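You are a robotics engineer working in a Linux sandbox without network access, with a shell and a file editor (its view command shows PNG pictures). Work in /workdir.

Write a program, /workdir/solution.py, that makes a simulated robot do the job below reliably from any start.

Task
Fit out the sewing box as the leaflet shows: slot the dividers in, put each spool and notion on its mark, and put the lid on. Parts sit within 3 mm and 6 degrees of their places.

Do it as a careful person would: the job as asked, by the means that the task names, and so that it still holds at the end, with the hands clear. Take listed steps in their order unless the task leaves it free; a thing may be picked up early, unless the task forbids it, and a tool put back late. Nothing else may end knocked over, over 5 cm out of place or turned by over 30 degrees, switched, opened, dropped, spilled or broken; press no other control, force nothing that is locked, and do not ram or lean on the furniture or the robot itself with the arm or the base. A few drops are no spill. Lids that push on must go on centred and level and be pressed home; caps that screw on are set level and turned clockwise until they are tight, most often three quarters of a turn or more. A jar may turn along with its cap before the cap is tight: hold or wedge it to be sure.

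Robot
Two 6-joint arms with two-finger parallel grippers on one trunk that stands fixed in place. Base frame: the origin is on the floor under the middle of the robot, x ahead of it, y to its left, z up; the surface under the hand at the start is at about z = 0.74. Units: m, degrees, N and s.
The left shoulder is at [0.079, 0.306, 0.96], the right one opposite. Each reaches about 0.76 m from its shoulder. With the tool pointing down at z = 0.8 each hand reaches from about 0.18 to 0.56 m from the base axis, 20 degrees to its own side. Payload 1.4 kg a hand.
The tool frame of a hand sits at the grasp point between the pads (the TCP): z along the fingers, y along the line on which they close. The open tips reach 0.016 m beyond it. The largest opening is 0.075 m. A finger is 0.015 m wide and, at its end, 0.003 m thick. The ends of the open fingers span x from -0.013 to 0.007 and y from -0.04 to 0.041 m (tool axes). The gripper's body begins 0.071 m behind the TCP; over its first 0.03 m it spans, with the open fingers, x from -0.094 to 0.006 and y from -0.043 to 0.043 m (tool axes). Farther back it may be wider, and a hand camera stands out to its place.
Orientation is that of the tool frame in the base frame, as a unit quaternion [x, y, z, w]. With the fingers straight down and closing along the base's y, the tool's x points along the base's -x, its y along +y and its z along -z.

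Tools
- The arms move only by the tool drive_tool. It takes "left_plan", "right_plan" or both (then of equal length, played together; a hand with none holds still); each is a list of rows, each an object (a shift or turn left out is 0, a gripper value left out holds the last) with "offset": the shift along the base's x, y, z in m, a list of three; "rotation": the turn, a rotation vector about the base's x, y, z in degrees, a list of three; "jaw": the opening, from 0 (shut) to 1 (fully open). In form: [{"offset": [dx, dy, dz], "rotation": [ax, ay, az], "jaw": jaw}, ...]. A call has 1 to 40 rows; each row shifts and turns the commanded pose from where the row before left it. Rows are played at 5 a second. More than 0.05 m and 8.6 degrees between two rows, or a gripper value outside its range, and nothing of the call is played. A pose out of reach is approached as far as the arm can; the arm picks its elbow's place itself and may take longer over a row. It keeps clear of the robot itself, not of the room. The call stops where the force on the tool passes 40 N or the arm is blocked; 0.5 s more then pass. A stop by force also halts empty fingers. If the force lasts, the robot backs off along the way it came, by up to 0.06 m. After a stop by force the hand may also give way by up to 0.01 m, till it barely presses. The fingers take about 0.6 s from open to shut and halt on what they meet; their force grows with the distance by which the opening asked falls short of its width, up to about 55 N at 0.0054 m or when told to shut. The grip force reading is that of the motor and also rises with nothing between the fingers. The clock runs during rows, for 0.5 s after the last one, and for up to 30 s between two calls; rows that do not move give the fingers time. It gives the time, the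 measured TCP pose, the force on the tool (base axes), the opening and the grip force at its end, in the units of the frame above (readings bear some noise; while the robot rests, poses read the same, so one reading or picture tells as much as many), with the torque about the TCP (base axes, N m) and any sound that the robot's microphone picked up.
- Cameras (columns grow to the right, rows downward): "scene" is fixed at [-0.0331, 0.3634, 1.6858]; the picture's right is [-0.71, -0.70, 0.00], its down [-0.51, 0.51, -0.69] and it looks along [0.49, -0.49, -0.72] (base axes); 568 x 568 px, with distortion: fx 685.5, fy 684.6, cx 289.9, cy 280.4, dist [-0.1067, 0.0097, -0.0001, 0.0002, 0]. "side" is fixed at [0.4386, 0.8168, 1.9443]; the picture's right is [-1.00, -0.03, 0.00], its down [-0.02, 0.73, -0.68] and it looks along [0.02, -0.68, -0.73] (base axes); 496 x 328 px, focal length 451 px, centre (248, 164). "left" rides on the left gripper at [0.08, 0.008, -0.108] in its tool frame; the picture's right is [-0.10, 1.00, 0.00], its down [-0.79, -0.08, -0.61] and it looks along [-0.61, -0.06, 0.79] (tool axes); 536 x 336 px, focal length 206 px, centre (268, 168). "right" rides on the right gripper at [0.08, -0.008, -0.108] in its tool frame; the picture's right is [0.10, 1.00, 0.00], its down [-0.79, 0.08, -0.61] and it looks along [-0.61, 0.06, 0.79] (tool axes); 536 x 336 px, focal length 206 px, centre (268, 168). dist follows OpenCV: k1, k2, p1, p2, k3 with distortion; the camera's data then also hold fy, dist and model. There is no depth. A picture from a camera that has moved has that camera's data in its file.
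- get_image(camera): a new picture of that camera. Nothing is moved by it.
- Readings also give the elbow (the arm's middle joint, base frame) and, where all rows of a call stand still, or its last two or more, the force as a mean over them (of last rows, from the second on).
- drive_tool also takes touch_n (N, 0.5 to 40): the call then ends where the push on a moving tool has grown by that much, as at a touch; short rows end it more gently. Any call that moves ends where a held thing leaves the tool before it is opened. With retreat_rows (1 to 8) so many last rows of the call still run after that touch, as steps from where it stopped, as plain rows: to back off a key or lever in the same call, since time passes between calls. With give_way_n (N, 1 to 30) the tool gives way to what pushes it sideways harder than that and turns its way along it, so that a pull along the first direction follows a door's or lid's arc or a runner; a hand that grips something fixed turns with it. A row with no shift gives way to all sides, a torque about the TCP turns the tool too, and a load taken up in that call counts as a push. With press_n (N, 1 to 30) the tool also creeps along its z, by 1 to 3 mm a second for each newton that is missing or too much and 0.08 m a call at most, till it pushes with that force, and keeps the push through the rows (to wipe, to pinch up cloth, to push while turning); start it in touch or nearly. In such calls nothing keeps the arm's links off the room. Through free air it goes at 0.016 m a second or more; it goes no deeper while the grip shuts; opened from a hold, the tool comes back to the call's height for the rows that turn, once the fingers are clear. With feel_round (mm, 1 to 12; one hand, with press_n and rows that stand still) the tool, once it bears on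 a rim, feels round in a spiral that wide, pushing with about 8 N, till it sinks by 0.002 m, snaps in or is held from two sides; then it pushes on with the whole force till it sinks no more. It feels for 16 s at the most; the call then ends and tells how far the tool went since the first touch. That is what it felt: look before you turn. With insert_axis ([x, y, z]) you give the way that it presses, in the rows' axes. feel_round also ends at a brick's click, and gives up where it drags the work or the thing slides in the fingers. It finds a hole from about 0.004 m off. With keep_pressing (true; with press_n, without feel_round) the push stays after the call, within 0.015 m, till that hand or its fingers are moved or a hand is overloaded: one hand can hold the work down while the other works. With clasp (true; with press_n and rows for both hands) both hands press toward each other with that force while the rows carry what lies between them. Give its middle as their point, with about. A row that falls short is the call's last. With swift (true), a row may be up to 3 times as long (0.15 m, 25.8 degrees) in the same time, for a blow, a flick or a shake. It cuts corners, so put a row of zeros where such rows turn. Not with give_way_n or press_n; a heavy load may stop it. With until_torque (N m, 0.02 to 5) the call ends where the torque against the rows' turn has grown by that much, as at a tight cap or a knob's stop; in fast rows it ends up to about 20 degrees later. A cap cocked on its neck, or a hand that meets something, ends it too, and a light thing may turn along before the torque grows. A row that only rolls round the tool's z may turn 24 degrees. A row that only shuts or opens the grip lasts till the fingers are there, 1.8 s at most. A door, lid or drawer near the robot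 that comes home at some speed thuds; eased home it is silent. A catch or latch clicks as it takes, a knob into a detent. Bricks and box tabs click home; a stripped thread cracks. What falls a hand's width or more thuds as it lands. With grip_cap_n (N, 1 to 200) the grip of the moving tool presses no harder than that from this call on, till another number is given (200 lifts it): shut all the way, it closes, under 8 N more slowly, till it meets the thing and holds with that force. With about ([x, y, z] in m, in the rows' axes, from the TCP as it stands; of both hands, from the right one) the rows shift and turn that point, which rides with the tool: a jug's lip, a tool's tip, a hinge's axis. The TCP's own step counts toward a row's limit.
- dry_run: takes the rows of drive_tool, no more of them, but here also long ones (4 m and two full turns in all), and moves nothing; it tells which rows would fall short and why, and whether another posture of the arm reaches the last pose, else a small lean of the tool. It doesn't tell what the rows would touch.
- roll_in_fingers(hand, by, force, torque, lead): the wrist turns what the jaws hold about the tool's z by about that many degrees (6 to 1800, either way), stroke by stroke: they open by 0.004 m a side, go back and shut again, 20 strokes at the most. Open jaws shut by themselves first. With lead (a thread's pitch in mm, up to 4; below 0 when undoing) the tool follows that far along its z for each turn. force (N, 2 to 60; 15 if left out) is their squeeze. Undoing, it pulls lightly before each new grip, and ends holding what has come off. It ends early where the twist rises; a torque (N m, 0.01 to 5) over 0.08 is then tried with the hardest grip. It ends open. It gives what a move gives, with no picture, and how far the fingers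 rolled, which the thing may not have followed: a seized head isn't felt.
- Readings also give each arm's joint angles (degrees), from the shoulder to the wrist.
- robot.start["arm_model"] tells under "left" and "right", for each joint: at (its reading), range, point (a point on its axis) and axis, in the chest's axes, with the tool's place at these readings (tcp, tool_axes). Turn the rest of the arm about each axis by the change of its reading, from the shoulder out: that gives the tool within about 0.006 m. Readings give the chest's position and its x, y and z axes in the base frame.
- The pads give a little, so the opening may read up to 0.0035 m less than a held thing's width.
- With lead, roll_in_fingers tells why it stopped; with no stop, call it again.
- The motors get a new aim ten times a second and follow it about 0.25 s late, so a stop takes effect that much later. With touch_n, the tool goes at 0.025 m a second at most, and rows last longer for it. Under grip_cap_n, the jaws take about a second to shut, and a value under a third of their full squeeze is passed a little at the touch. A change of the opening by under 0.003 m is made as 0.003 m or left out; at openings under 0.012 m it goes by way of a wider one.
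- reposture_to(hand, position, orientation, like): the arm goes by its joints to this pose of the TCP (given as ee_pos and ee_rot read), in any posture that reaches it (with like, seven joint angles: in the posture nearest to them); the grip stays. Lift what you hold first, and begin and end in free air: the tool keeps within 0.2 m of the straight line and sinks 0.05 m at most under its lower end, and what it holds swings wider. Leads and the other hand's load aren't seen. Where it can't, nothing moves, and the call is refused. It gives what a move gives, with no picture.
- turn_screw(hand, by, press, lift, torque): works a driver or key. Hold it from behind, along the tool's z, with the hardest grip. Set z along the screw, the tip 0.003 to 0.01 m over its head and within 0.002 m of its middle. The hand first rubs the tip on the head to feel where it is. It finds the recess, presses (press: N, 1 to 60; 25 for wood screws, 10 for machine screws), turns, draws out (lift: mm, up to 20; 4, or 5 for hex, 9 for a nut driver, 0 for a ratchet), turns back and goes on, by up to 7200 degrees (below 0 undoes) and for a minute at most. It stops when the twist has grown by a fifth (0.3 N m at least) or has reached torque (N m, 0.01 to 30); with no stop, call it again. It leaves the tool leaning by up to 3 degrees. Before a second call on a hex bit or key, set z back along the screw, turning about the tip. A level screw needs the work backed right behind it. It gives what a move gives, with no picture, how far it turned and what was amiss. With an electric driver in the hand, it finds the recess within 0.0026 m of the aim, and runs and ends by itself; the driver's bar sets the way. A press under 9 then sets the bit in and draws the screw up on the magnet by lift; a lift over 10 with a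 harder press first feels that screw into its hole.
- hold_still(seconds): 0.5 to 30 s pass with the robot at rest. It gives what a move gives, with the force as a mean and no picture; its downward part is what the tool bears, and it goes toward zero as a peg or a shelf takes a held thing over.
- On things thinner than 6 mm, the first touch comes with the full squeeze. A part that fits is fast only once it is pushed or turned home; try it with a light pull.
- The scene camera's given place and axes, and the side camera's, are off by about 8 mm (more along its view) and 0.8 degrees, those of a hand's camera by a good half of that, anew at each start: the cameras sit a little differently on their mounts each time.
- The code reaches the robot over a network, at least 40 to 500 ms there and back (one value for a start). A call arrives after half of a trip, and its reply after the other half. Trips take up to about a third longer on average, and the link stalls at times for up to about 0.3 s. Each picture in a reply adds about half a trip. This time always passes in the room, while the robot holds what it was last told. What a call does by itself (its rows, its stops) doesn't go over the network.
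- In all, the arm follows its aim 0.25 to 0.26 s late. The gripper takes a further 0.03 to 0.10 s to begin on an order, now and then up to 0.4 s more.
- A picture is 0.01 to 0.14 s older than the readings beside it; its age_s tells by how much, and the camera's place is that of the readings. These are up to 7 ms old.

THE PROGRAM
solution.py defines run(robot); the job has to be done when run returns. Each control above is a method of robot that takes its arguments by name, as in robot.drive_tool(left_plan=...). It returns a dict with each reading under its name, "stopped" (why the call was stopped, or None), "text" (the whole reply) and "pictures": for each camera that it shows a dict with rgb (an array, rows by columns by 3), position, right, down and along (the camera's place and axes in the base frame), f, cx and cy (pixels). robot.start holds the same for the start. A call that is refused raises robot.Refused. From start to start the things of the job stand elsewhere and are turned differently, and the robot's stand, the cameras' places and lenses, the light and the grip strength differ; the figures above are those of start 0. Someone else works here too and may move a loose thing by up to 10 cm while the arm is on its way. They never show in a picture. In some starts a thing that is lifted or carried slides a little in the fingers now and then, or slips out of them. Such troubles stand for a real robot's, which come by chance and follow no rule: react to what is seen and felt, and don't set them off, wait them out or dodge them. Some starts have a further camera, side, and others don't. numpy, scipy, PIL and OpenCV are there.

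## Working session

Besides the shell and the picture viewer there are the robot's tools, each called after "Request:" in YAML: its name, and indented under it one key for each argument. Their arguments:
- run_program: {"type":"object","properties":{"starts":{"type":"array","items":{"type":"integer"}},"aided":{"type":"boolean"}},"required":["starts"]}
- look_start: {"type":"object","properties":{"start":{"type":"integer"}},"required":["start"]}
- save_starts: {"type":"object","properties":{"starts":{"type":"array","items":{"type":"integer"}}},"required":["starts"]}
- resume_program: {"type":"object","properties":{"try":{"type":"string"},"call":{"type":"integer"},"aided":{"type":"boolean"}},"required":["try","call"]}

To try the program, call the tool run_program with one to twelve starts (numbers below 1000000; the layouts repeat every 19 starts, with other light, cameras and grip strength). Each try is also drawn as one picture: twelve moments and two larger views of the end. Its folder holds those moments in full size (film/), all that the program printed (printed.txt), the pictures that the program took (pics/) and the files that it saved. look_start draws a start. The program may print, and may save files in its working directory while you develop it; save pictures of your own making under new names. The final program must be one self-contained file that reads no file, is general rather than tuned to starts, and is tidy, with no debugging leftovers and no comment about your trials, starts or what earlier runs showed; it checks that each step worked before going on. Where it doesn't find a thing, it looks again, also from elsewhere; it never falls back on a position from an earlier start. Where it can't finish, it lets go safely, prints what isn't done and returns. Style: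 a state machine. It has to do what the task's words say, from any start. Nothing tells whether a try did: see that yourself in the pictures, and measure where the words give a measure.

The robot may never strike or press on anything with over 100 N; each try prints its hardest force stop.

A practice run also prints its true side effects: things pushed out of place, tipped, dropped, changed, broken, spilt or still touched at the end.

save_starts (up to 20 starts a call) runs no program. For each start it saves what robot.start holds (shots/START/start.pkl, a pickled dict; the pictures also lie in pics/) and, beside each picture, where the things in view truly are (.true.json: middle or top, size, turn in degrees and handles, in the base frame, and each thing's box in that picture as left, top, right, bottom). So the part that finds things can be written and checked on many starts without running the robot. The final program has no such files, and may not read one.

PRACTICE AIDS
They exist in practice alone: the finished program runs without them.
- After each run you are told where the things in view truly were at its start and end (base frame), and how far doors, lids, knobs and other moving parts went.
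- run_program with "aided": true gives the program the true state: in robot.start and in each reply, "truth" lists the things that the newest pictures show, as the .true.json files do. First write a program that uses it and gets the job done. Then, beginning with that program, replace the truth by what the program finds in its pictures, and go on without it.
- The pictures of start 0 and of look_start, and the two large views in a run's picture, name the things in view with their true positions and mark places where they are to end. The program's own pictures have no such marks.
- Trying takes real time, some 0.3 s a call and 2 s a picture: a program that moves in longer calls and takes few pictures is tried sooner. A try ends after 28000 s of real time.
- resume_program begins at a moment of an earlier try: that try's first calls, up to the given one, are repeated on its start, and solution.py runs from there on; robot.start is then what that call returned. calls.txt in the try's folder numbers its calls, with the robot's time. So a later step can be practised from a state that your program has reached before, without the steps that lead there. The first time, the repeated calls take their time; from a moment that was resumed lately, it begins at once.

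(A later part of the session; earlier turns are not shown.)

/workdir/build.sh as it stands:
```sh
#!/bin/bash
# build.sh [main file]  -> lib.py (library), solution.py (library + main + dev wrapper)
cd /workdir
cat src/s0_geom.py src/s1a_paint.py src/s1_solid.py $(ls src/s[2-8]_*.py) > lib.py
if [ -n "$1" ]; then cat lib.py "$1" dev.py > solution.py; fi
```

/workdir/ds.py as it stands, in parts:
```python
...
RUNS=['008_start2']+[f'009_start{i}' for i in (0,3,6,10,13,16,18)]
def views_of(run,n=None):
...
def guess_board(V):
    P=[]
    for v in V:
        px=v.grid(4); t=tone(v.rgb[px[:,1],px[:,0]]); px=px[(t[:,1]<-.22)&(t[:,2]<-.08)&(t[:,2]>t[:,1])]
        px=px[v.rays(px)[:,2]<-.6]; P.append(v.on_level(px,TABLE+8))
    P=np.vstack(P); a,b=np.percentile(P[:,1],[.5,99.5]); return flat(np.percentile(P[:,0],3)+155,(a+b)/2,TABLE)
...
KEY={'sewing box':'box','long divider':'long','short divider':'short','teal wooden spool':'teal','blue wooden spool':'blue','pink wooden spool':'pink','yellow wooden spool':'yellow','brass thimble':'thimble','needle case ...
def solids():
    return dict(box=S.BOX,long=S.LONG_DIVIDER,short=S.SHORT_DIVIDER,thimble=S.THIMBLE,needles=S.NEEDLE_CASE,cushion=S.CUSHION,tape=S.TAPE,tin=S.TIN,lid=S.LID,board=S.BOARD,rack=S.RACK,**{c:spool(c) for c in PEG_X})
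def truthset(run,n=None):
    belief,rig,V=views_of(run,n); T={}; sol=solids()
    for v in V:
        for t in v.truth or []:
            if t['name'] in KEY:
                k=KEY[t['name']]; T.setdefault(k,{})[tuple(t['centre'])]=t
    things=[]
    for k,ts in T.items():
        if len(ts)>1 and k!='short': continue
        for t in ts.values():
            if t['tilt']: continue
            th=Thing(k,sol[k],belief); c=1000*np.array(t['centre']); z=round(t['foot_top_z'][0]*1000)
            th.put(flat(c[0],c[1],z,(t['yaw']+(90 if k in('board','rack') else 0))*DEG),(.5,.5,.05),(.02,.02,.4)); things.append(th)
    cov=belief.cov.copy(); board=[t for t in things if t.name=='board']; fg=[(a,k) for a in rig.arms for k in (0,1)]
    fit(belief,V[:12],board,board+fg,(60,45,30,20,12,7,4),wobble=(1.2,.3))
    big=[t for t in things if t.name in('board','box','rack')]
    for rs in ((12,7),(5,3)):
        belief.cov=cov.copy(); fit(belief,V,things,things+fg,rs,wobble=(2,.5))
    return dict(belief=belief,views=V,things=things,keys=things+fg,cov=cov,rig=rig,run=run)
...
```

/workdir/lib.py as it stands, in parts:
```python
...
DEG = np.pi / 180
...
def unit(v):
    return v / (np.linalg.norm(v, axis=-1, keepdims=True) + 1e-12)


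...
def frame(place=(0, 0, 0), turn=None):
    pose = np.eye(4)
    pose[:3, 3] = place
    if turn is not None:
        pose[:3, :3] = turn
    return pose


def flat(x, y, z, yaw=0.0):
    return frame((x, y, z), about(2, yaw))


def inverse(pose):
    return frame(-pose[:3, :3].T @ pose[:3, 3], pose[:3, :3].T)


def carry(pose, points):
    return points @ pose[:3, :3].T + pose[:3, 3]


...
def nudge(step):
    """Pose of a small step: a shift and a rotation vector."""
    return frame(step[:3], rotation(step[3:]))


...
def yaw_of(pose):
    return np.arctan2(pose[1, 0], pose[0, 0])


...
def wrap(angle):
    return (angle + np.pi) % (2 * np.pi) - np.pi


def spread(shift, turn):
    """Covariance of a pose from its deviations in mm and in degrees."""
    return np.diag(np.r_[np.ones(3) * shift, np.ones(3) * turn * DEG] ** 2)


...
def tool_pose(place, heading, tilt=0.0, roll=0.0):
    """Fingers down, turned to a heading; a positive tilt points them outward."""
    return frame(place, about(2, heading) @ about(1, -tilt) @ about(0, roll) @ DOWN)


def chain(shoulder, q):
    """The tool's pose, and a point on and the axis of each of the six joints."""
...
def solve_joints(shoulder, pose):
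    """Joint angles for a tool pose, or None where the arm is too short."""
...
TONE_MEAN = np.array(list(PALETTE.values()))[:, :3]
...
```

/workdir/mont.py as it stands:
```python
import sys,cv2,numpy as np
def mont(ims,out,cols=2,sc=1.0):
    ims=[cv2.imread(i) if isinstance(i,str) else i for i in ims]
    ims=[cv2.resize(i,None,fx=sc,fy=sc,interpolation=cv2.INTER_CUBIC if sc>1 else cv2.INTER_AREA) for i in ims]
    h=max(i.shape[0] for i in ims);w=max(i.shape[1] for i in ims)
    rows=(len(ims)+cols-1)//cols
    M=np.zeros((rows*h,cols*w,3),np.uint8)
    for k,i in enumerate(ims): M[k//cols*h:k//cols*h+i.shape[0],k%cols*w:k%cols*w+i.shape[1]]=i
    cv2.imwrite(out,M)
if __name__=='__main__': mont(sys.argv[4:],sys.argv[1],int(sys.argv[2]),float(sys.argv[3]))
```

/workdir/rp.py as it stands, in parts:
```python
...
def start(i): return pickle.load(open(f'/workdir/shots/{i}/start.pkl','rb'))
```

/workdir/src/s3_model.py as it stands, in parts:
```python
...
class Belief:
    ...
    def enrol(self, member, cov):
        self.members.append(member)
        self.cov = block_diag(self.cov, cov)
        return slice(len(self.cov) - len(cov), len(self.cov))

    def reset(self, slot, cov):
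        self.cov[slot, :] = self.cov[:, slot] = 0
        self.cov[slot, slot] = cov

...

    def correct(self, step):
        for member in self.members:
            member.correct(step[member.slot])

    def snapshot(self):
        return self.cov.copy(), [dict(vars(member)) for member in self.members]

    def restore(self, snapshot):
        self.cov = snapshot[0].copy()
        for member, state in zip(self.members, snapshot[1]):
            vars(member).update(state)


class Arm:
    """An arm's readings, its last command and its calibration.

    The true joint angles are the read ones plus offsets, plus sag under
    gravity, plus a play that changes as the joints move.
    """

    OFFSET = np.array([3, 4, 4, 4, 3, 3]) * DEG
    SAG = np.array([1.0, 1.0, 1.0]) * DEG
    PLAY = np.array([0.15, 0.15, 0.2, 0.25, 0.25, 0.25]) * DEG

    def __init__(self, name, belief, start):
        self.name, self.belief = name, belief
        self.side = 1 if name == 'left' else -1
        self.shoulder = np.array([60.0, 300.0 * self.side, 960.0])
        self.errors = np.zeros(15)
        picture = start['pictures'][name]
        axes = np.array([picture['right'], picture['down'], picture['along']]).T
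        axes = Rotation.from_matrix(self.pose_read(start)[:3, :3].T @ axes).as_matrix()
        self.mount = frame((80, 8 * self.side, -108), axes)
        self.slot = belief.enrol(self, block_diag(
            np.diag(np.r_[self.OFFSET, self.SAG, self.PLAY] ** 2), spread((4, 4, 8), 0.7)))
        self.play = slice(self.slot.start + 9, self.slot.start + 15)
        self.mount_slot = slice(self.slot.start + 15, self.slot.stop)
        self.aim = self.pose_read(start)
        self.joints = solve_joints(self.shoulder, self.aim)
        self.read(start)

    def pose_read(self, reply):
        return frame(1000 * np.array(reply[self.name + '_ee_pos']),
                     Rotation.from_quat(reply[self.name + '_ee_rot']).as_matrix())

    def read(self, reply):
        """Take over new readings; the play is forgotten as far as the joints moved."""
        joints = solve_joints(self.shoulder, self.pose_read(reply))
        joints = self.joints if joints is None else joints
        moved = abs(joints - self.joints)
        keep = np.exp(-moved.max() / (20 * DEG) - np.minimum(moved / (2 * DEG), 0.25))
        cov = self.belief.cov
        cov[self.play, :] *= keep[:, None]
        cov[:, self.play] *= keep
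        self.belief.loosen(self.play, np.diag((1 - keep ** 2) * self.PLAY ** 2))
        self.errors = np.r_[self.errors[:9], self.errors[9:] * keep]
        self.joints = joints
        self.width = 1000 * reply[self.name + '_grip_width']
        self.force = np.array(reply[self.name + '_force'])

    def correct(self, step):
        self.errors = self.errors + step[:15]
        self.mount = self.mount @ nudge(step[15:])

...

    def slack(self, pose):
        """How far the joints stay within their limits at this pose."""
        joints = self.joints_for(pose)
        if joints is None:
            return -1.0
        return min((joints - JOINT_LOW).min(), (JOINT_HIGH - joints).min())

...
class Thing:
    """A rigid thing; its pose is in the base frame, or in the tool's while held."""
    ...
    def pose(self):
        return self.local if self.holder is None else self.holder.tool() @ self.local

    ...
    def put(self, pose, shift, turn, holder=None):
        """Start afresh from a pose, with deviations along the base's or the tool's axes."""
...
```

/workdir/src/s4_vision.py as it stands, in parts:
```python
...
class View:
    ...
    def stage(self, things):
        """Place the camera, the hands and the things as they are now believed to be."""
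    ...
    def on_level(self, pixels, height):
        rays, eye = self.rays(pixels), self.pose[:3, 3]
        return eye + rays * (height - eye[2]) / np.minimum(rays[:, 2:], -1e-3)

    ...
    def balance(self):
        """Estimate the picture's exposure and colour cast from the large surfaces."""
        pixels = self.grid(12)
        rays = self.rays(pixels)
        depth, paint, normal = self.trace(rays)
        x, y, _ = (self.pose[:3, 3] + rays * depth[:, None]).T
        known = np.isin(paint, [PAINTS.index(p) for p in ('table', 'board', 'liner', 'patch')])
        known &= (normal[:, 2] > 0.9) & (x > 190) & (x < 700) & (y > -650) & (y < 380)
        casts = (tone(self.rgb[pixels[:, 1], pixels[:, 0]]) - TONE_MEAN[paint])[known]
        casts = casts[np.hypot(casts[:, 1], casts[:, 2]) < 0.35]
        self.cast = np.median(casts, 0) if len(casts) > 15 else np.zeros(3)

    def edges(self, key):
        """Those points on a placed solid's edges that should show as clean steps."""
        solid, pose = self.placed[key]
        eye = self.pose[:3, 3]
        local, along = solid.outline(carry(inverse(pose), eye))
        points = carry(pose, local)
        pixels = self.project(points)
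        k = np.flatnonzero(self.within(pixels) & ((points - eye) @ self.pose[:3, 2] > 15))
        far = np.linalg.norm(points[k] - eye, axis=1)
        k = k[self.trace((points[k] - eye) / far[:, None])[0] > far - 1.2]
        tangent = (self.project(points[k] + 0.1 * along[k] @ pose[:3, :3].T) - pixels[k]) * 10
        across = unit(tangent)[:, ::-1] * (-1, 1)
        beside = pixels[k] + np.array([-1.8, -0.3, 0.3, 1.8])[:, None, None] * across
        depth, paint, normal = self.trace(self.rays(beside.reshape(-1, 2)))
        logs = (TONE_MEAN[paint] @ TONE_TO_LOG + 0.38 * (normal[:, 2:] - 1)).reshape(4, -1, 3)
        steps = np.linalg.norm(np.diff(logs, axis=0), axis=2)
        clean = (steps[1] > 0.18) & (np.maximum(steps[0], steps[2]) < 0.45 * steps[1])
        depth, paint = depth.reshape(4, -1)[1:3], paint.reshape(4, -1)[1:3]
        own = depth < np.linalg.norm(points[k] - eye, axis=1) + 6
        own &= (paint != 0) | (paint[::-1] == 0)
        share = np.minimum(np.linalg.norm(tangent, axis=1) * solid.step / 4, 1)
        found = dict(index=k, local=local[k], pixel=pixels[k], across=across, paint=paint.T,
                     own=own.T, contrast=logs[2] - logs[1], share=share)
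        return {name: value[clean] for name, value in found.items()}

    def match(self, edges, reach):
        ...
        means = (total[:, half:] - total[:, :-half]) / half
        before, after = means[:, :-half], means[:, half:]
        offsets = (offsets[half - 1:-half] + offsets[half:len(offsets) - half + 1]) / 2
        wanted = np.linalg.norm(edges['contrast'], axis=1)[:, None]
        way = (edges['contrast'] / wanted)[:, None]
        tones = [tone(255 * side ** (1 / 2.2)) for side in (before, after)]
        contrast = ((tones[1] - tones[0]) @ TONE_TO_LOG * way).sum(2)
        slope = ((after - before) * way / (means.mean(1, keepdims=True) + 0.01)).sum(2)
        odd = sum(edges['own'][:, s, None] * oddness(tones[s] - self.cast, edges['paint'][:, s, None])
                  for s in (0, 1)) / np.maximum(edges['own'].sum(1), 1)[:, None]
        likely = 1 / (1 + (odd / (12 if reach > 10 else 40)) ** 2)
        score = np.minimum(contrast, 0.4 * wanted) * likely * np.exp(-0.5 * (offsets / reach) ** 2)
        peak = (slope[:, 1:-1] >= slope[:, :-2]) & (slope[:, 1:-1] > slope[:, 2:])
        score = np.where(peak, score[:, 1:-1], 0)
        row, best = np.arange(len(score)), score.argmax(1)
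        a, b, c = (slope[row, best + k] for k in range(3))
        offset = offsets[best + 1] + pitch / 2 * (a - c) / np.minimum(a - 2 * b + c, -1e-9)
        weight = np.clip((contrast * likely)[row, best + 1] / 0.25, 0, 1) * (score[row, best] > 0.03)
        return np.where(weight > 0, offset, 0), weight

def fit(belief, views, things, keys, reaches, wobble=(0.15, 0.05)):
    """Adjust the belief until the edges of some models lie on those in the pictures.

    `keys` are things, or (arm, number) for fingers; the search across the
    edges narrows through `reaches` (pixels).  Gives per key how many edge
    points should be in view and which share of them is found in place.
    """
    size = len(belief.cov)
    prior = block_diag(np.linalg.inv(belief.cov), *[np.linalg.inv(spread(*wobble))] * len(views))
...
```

```bash
cd /workdir && export OMP_NUM_THREADS=1 OPENBLAS_NUM_THREADS=1 && cp -r src old/src1 && cat > src/s1a_paint.py <<'E'
# ------------------------------------------------------------------ paints

# A tone is log brightness, log red/green and log blue/green.  Each paint has
# its tone facing up, its tone facing sideways, and the deviations of both.
PALETTE = {
    'table': ((4.95, 0.09, -0.22), (4.40, 0.09, -0.25), (0.28, 0.04, 0.05)),
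    'board': ((4.46, -0.33, -0.16), (4.00, -0.30, -0.20), (0.28, 0.05, 0.05)),
    'black': ((4.10, -0.02, -0.02), (3.80, -0.01, -0.04), (0.45, 0.07, 0.08)),
    'walnut': ((4.33, 0.20, -0.27), (3.88, 0.19, -0.32), (0.28, 0.08, 0.08)),
    'liner': ((5.15, -0.01, -0.05), (4.70, 0.00, -0.10), (0.25, 0.04, 0.04)),
    'beech': ((4.93, 0.10, -0.23), (4.35, 0.08, -0.26), (0.28, 0.06, 0.06)),
    'patch': ((4.81, -0.16, -0.02), (4.40, -0.16, -0.06), (0.35, 0.30, 0.10)),
    'hole': ((3.81, 0.17, -0.35), (3.60, 0.17, -0.35), (0.40, 0.08, 0.12)),
    'teal': ((4.65, -0.58, -0.03), (4.31, -0.46, -0.12), (0.27, 0.10, 0.06)),
    'blue': ((4.30, -0.30, 0.50), (4.03, -0.17, 0.31), (0.25, 0.11, 0.12)),
    'pink': ((4.88, 0.37, 0.15), (4.46, 0.33, 0.06), (0.27, 0.07, 0.07)),
    'yellow': ((4.68, 0.15, -0.92), (4.27, 0.20, -0.86), (0.25, 0.06, 0.15)),
    'purple': ((4.60, 0.22, 0.50), (4.04, 0.21, 0.36), (0.30, 0.10, 0.15)),
    'white': ((5.15, 0.00, -0.04), (4.75, 0.00, -0.13), (0.25, 0.06, 0.07)),
    'brass': ((4.37, 0.20, -0.92), (3.80, 0.03, -1.05), (0.35, 0.18, 0.20)),
    'red': ((4.29, 1.14, 0.08), (3.82, 1.15, 0.00), (0.25, 0.20, 0.10)),
    'green': ((4.51, -0.44, -0.48), (3.94, -0.43, -0.55), (0.28, 0.14, 0.11)),
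    'steel': ((4.80, -0.03, -0.02), (4.50, 0.02, -0.18), (0.35, 0.14, 0.08)),
    'tape': ((4.60, 0.13, -1.06), (4.23, 0.13, -1.11), (0.22, 0.06, 0.14)),
}
PAINTS = list(PALETTE)
TONE_UP, TONE_SIDE, TONE_SPREAD = np.array(list(PALETTE.values())).transpose(1, 0, 2)
LOG_TO_TONE = np.array([[1 / 3, 1, 0], [1 / 3, -1, -1], [1 / 3, 0, 1]])
TONE_TO_LOG = np.linalg.inv(LOG_TO_TONE)


def tone(rgb):
    return np.log(rgb + 10.0) @ LOG_TO_TONE


def shade(paint, normal):
    """The tone to expect of a painted surface."""
    return TONE_SIDE[paint] + (TONE_UP - TONE_SIDE)[paint] * np.maximum(normal[..., 2:], -0.3)


def oddness(tones, expected, paint):
    """Squared distance of tones from the expected ones, in deviations."""
    return (((tones - expected) / TONE_SPREAD[paint]) ** 2).sum(-1)


def likelihood(tones, expected, paint):
    """Log likelihood of tones, with a floor for what no model explains."""
    usual = -3.5 * np.log1p(oddness(tones, expected, paint) / 5) - np.log(TONE_SPREAD[paint]).sum(-1)
    return np.maximum(usual, 0.5)


E
python - <<'E'
s=open('src/s3_model.py').read()
a=s.index('class Arm'); b=s.index('    def pose_read')
s=s[:a]+'''class Arm:
    """An arm's readings, its last command and its calibration.

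    The true joint angles are the read ones plus offsets, plus sag under
    gravity, plus a play that changes as the joints move.  The shoulder's
    place and lean and the links' lengths have small errors, too.
    """

    PLAY = np.array([0.14, 0.06, 0.06, 0.1, 0.12, 0.12]) * DEG
    # Offsets (6), sag (4), play (6), shoulder's place (3) and lean (2), lengths (3).
    USUAL = np.r_[np.zeros(6), np.array([0.6, -0.1, 0.35, 2.1]) * DEG, np.zeros(6),
                  -1, 0, -1.8, 0, -0.9 * DEG, -1.4, -0.85, -0.85]
    DOUBT = np.r_[np.array([0.7, 0.3, 0.3, 3.8, 1.8, 3, 0.15, 0.15, 0.15, 0.4]) * DEG, PLAY,
                  2, 2, 2.5, 0.2 * DEG, 0.4 * DEG, 2, 2, 2]

    def __init__(self, name, belief, start):
        self.name, self.belief = name, belief
        self.side = 1 if name == 'left' else -1
        self.shoulder = np.array([60.0, 300.0 * self.side, 960.0])
        self.errors = self.USUAL
        picture = start['pictures'][name]
        axes = np.array([picture['right'], picture['down'], picture['along']]).T
        axes = Rotation.from_matrix(self.pose_read(start)[:3, :3].T @ axes).as_matrix()
        self.mount = frame((80, 8 * self.side, -108), axes)
        # The offsets turn the tool but leave its place right in the middle of its range.
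        middle = tool_pose((450, 290 * self.side, 940), 0)
        _, points, axes = chain(self.shoulder, solve_joints(self.shoulder, middle))
        root = np.diag(self.DOUBT)
        root[16:19, :6] = 0.9 * np.cross(axes, points - middle[:3, 3]).T * self.DOUBT[:6]
        self.slot = belief.enrol(self, block_diag(root @ root.T, spread((3.3, 3.3, 6.5), 0.35)))
        self.play = slice(self.slot.start + 10, self.slot.start + 16)
        self.mount_slot = slice(self.slot.stop - 6, self.slot.stop)
        self.aim = self.pose_read(start)
        self.joints = solve_joints(self.shoulder, self.aim)
        self.read(start)

'''+s[b:]
s=s.replace("self.errors = np.r_[self.errors[:9], self.errors[9:] * keep]","self.errors = self.errors * np.r_[np.ones(10), keep, np.ones(8)]")
a=s.index('    def correct(self, step):\n        self.errors'); b=s.index('    def slack')
s=s[:a]+'''    def correct(self, step):
        self.errors = self.errors + step[:-6]
        self.mount = self.mount @ nudge(step[-6:])

    def bending(self, joints):
        """Matrices that turn the errors into joint angles and into a twist of the arm."""
        tool, points, axes = chain(self.shoulder, joints)
        weight = carry(tool, np.array([-40.0, 0.0, -130.0])) - points
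        levers = (axes[:, 1] * weight[:, 0] - axes[:, 0] * weight[:, 1])[1:5] / (400, 250, 100, 100)
        angles = np.hstack([np.eye(6), np.eye(6)[:, 1:5] * levers, np.eye(6), np.zeros((6, 8))])
        twist = np.zeros((6, 24))
        twist[:5, 16:21] = np.eye(5)
        x, y, z = self.shoulder
        twist[:3, 19:21] = (0, -z), (z, 0), (-y, x)
        twist[:3, 21:] = unit(points[2:5] - points[1:4]).T
        return angles, twist

    def tool(self, joints=None):
        """The true pose of the tool."""
        joints = self.joints if joints is None else joints
        angles, twist = self.bending(joints)
        return nudge(twist @ self.errors) @ chain(self.shoulder, joints + angles @ self.errors)[0]

    def tool_twists(self, joints):
        """Base-frame twists of the tool per error in the belief."""
        angles, twist = self.bending(joints)
        _, points, axes = chain(self.shoulder, joints + angles @ self.errors)
        out = np.zeros((6, len(self.belief.cov)))
        out[:, self.slot][:, :-6] = np.c_[np.cross(points, axes), axes].T @ angles + twist
        return out

    def joints_for(self, pose, rounds=3):
        """The readings at which the tool truly has this pose, or None."""
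        angles, twist = self.bending(self.joints)
        for left in range(rounds, 0, -1):
            true = solve_joints(self.shoulder, inverse(nudge(twist @ self.errors)) @ pose)
            if true is None:
                return None
            joints = true - angles @ self.errors
            if left > 1:
                angles, twist = self.bending(joints)
        return joints

'''+s[b:]
s=s.replace("joints = self.joints_for(pose)\n        if joints is None:\n            return -1.0","joints = self.joints_for(pose, 2)\n        if joints is None:\n            return -1.0")
open('src/s3_model.py','w').write(s)
s=open('src/s4_vision.py').read()
s=s.replace("- TONE_MEAN[paint])[known]","- TONE_UP[paint])[known]")
s=s.replace("        logs = (TONE_MEAN[paint] @ TONE_TO_LOG + 0.38 * (normal[:, 2:] - 1)).reshape(4, -1, 3)\n","        tones = shade(paint, normal).reshape(4, -1, 3)\n        logs = tones @ TONE_TO_LOG\n")
s=s.replace("own=own.T, contrast=logs[2] - logs[1], share=share)","tone=tones[1:3].transpose(1, 0, 2), own=own.T, contrast=logs[2] - logs[1],\n                     share=share)")
s=s.replace("""        odd = sum(edges['own'][:, s, None] * oddness(tones[s] - self.cast, edges['paint'][:, s, None])
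                  for s""","""        odd = sum(edges['own'][:, s, None]
                  * oddness(tones[s] - self.cast, edges['tone'][:, s, None], edges['paint'][:, s, None])
                  for s""")
s=s.replace("(12 if reach > 10 else 40)","(20 if reach > 10 else 50)")
s=s.replace("wobble=(0.15, 0.05)","wobble=(0.4, 0.1)")
open('src/s4_vision.py','w').write(s)
E
./build.sh; cat > t_cal.py <<'E'
from ds import *
sc=lambda q:sum(c*x for c,x in q.values())/max(sum(c for c,_ in q.values()),1)
for run in RUNS:
    t=time.time(); belief,rig,V=views_of(run); T={}; sol=solids(); things=[]
    a=rig.left; P=tool_pose((400,200,800),.5,.4); assert abs(a.tool(a.joints_for(P))-P).max()<.05
    for v in V:
        for x in v.truth or []:
            if x['name'] in KEY: T.setdefault(KEY[x['name']],{})[tuple(x['centre'])]=x
    for k,ts in T.items():
        if len(ts)>1 and k!='short': continue
        for x in ts.values():
            if x['tilt']: continue
            th=Thing(k,sol[k],belief); c=1000*np.array(x['centre']); th.true=flat(c[0],c[1],round(x['foot_top_z'][0]*1000),(x['yaw']+(90 if k in('board','rack') else 0))*DEG); th.put(th.true,(5,5,.1),(.05,.05,2)); things.append(th)
    board=[x for x in things if x.name=='board'][0]; board.put(guess_board(V[:12]),(30,40,.1),(.02,.02,2)); fg=[(a,k) for a in rig.arms for k in (0,1)]; cov=belief.cov.copy()
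    q=fit(belief,V[:12],[board],[board]+fg,(60,45,30,20,12,7,4,2),wobble=(.8,.2))
    e=lambda:np.array([np.r_[x.local[:2,3]-x.true[:2,3],wrap(yaw_of(x.local)-yaw_of(x.true))/DEG] for x in things])
    print(run,'board',e()[things.index(board)],'%.2f'%sc(q),end=' ')
    belief.cov=cov; q=fit(belief,V[:12],things,things+fg,(10,7,4,2),wobble=(.8,.2)); print('all %.2f'%sc(q),e().mean(0)[:2],e().std(0)[:2]); E=[];Q=[]
    for v in V[12:]:
        for a in rig.arms: belief.reset(a.play,np.diag(a.PLAY**2)); a.errors=a.errors*np.r_[np.ones(10),np.zeros(6),np.ones(8)]
        v.stage(things); p=v.pose.copy(); X=v.on_level(np.array([[268.,80]]),760); Q.append(sc(fit(belief,[v],things,things+fg,(7,4,2)))); E.append(np.linalg.norm(carry(inverse(p),X)-carry(inverse(v.pose),X)))
    print('    ',np.array(E).round(1),'\n    ',np.array(Q),'%.0fs'%(time.time()-t))
E
python t_cal.py
```

```text
008_start2 board [3.51 2.96 0.42] 0.70 all 0.79 [0.71 0.52] [0.78 0.52]
     [2.  0.3 1.2 0.7 0.8 0.6 4.2 0.7 1.  0.9 1.8 0.7 1.2 1.  1.4] 
     [0.82 0.77 0.72 0.73 0.7  0.7  0.76 0.61 0.71 0.75 0.73 0.82 0.84 0.88 0.85] 9s
009_start0 board [0.46 0.71 0.12] 0.78 all 0.84 [ 0.5 -0.2] [0.59 0.53]
     [2.1 1.1 2.1 1.2 0.6 1.7 1.8 1.6 1.6 0.8 1.7 0.2 1.7 1.  0.9] 
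     [0.83 0.84 0.71 0.81 0.8  0.8  0.86 0.86 0.81 0.84 0.82 0.84 0.88 0.88 0.86] 9s
009_start3 board [2.63 0.53 0.2 ] 0.76 all 0.83 [ 0.88 -0.02] [0.95 0.9 ]
     [1.9 0.7 2.3 3.  1.5 1.1 0.8 0.4 1.2 0.7 0.5 1.1 1.7 2.  0.9] 
     [0.79 0.78 0.77 0.73 0.85 0.73 0.72 0.86 0.83 0.83 0.83 0.89 0.82 0.88 0.87] 9s
009_start6 board [2.47 2.94 0.69] 0.79 all 0.84 [0.71 0.04] [0.37 0.66]
     [4.4 1.6 0.9 3.  0.6 1.  3.6 3.3 1.3 0.9 2.2 1.5 0.9 2.  2.9] 
     [0.79 0.77 0.82 0.86 0.8  0.88 0.74 0.67 0.89 0.79 0.81 0.92 0.81 0.84 0.82] 9s
009_start10 board [0.74 2.86 0.4 ] 0.68 all 0.76 [0.87 0.11] [0.69 0.66]
     [3.1 0.9 0.3 1.2 0.3 0.4 2.9 0.9 1.2 0.8 1.2 0.5 1.8 1.6 1.3] 
     [0.78 0.83 0.78 0.78 0.81 0.74 0.68 0.73 0.69 0.72 0.72 0.77 0.74 0.77 0.73] 10s
009_start13 board [1.12 2.33 0.21] 0.79 all 0.78 [0.33 0.04] [1.32 0.66]
     [2.1 1.2 1.4 1.6 1.6 0.9 1.5 1.4 0.9 0.5 0.5 0.8 0.9 2.6 0.8] 
     [0.78 0.69 0.87 0.73 0.58 0.79 0.75 0.78 0.73 0.75 0.8  0.76 0.77 0.75 0.66] 9s
009_start16 board [ 0.84  2.   -0.1 ] 0.76 all 0.83 [-0.22  0.13] [0.82 0.4 ]
     [1.7 1.4 0.6 1.4 0.8 2.1 0.7 0.7 0.8 0.9 1.8 2.1 1.1 1.5 1.7] 
     [0.76 0.84 0.78 0.82 0.71 0.76 0.69 0.79 0.91 0.89 0.89 0.87 0.88 0.87 0.86] 9s
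009_start18 board [ 3.94 -0.6  -0.41] 0.72 all 0.82 [2.17 0.37] [0.79 0.72]
     [2.2 2.1 2.2 0.9 1.  0.6 1.7 2.1 2.4 1.4 1.1 2.4 1.1 0.3 1.2] 
     [0.88 0.73 0.86 0.77 0.74 0.79 0.65 0.89 0.89 0.76 0.82 0.81 0.86 0.75 0.86] 9s
```

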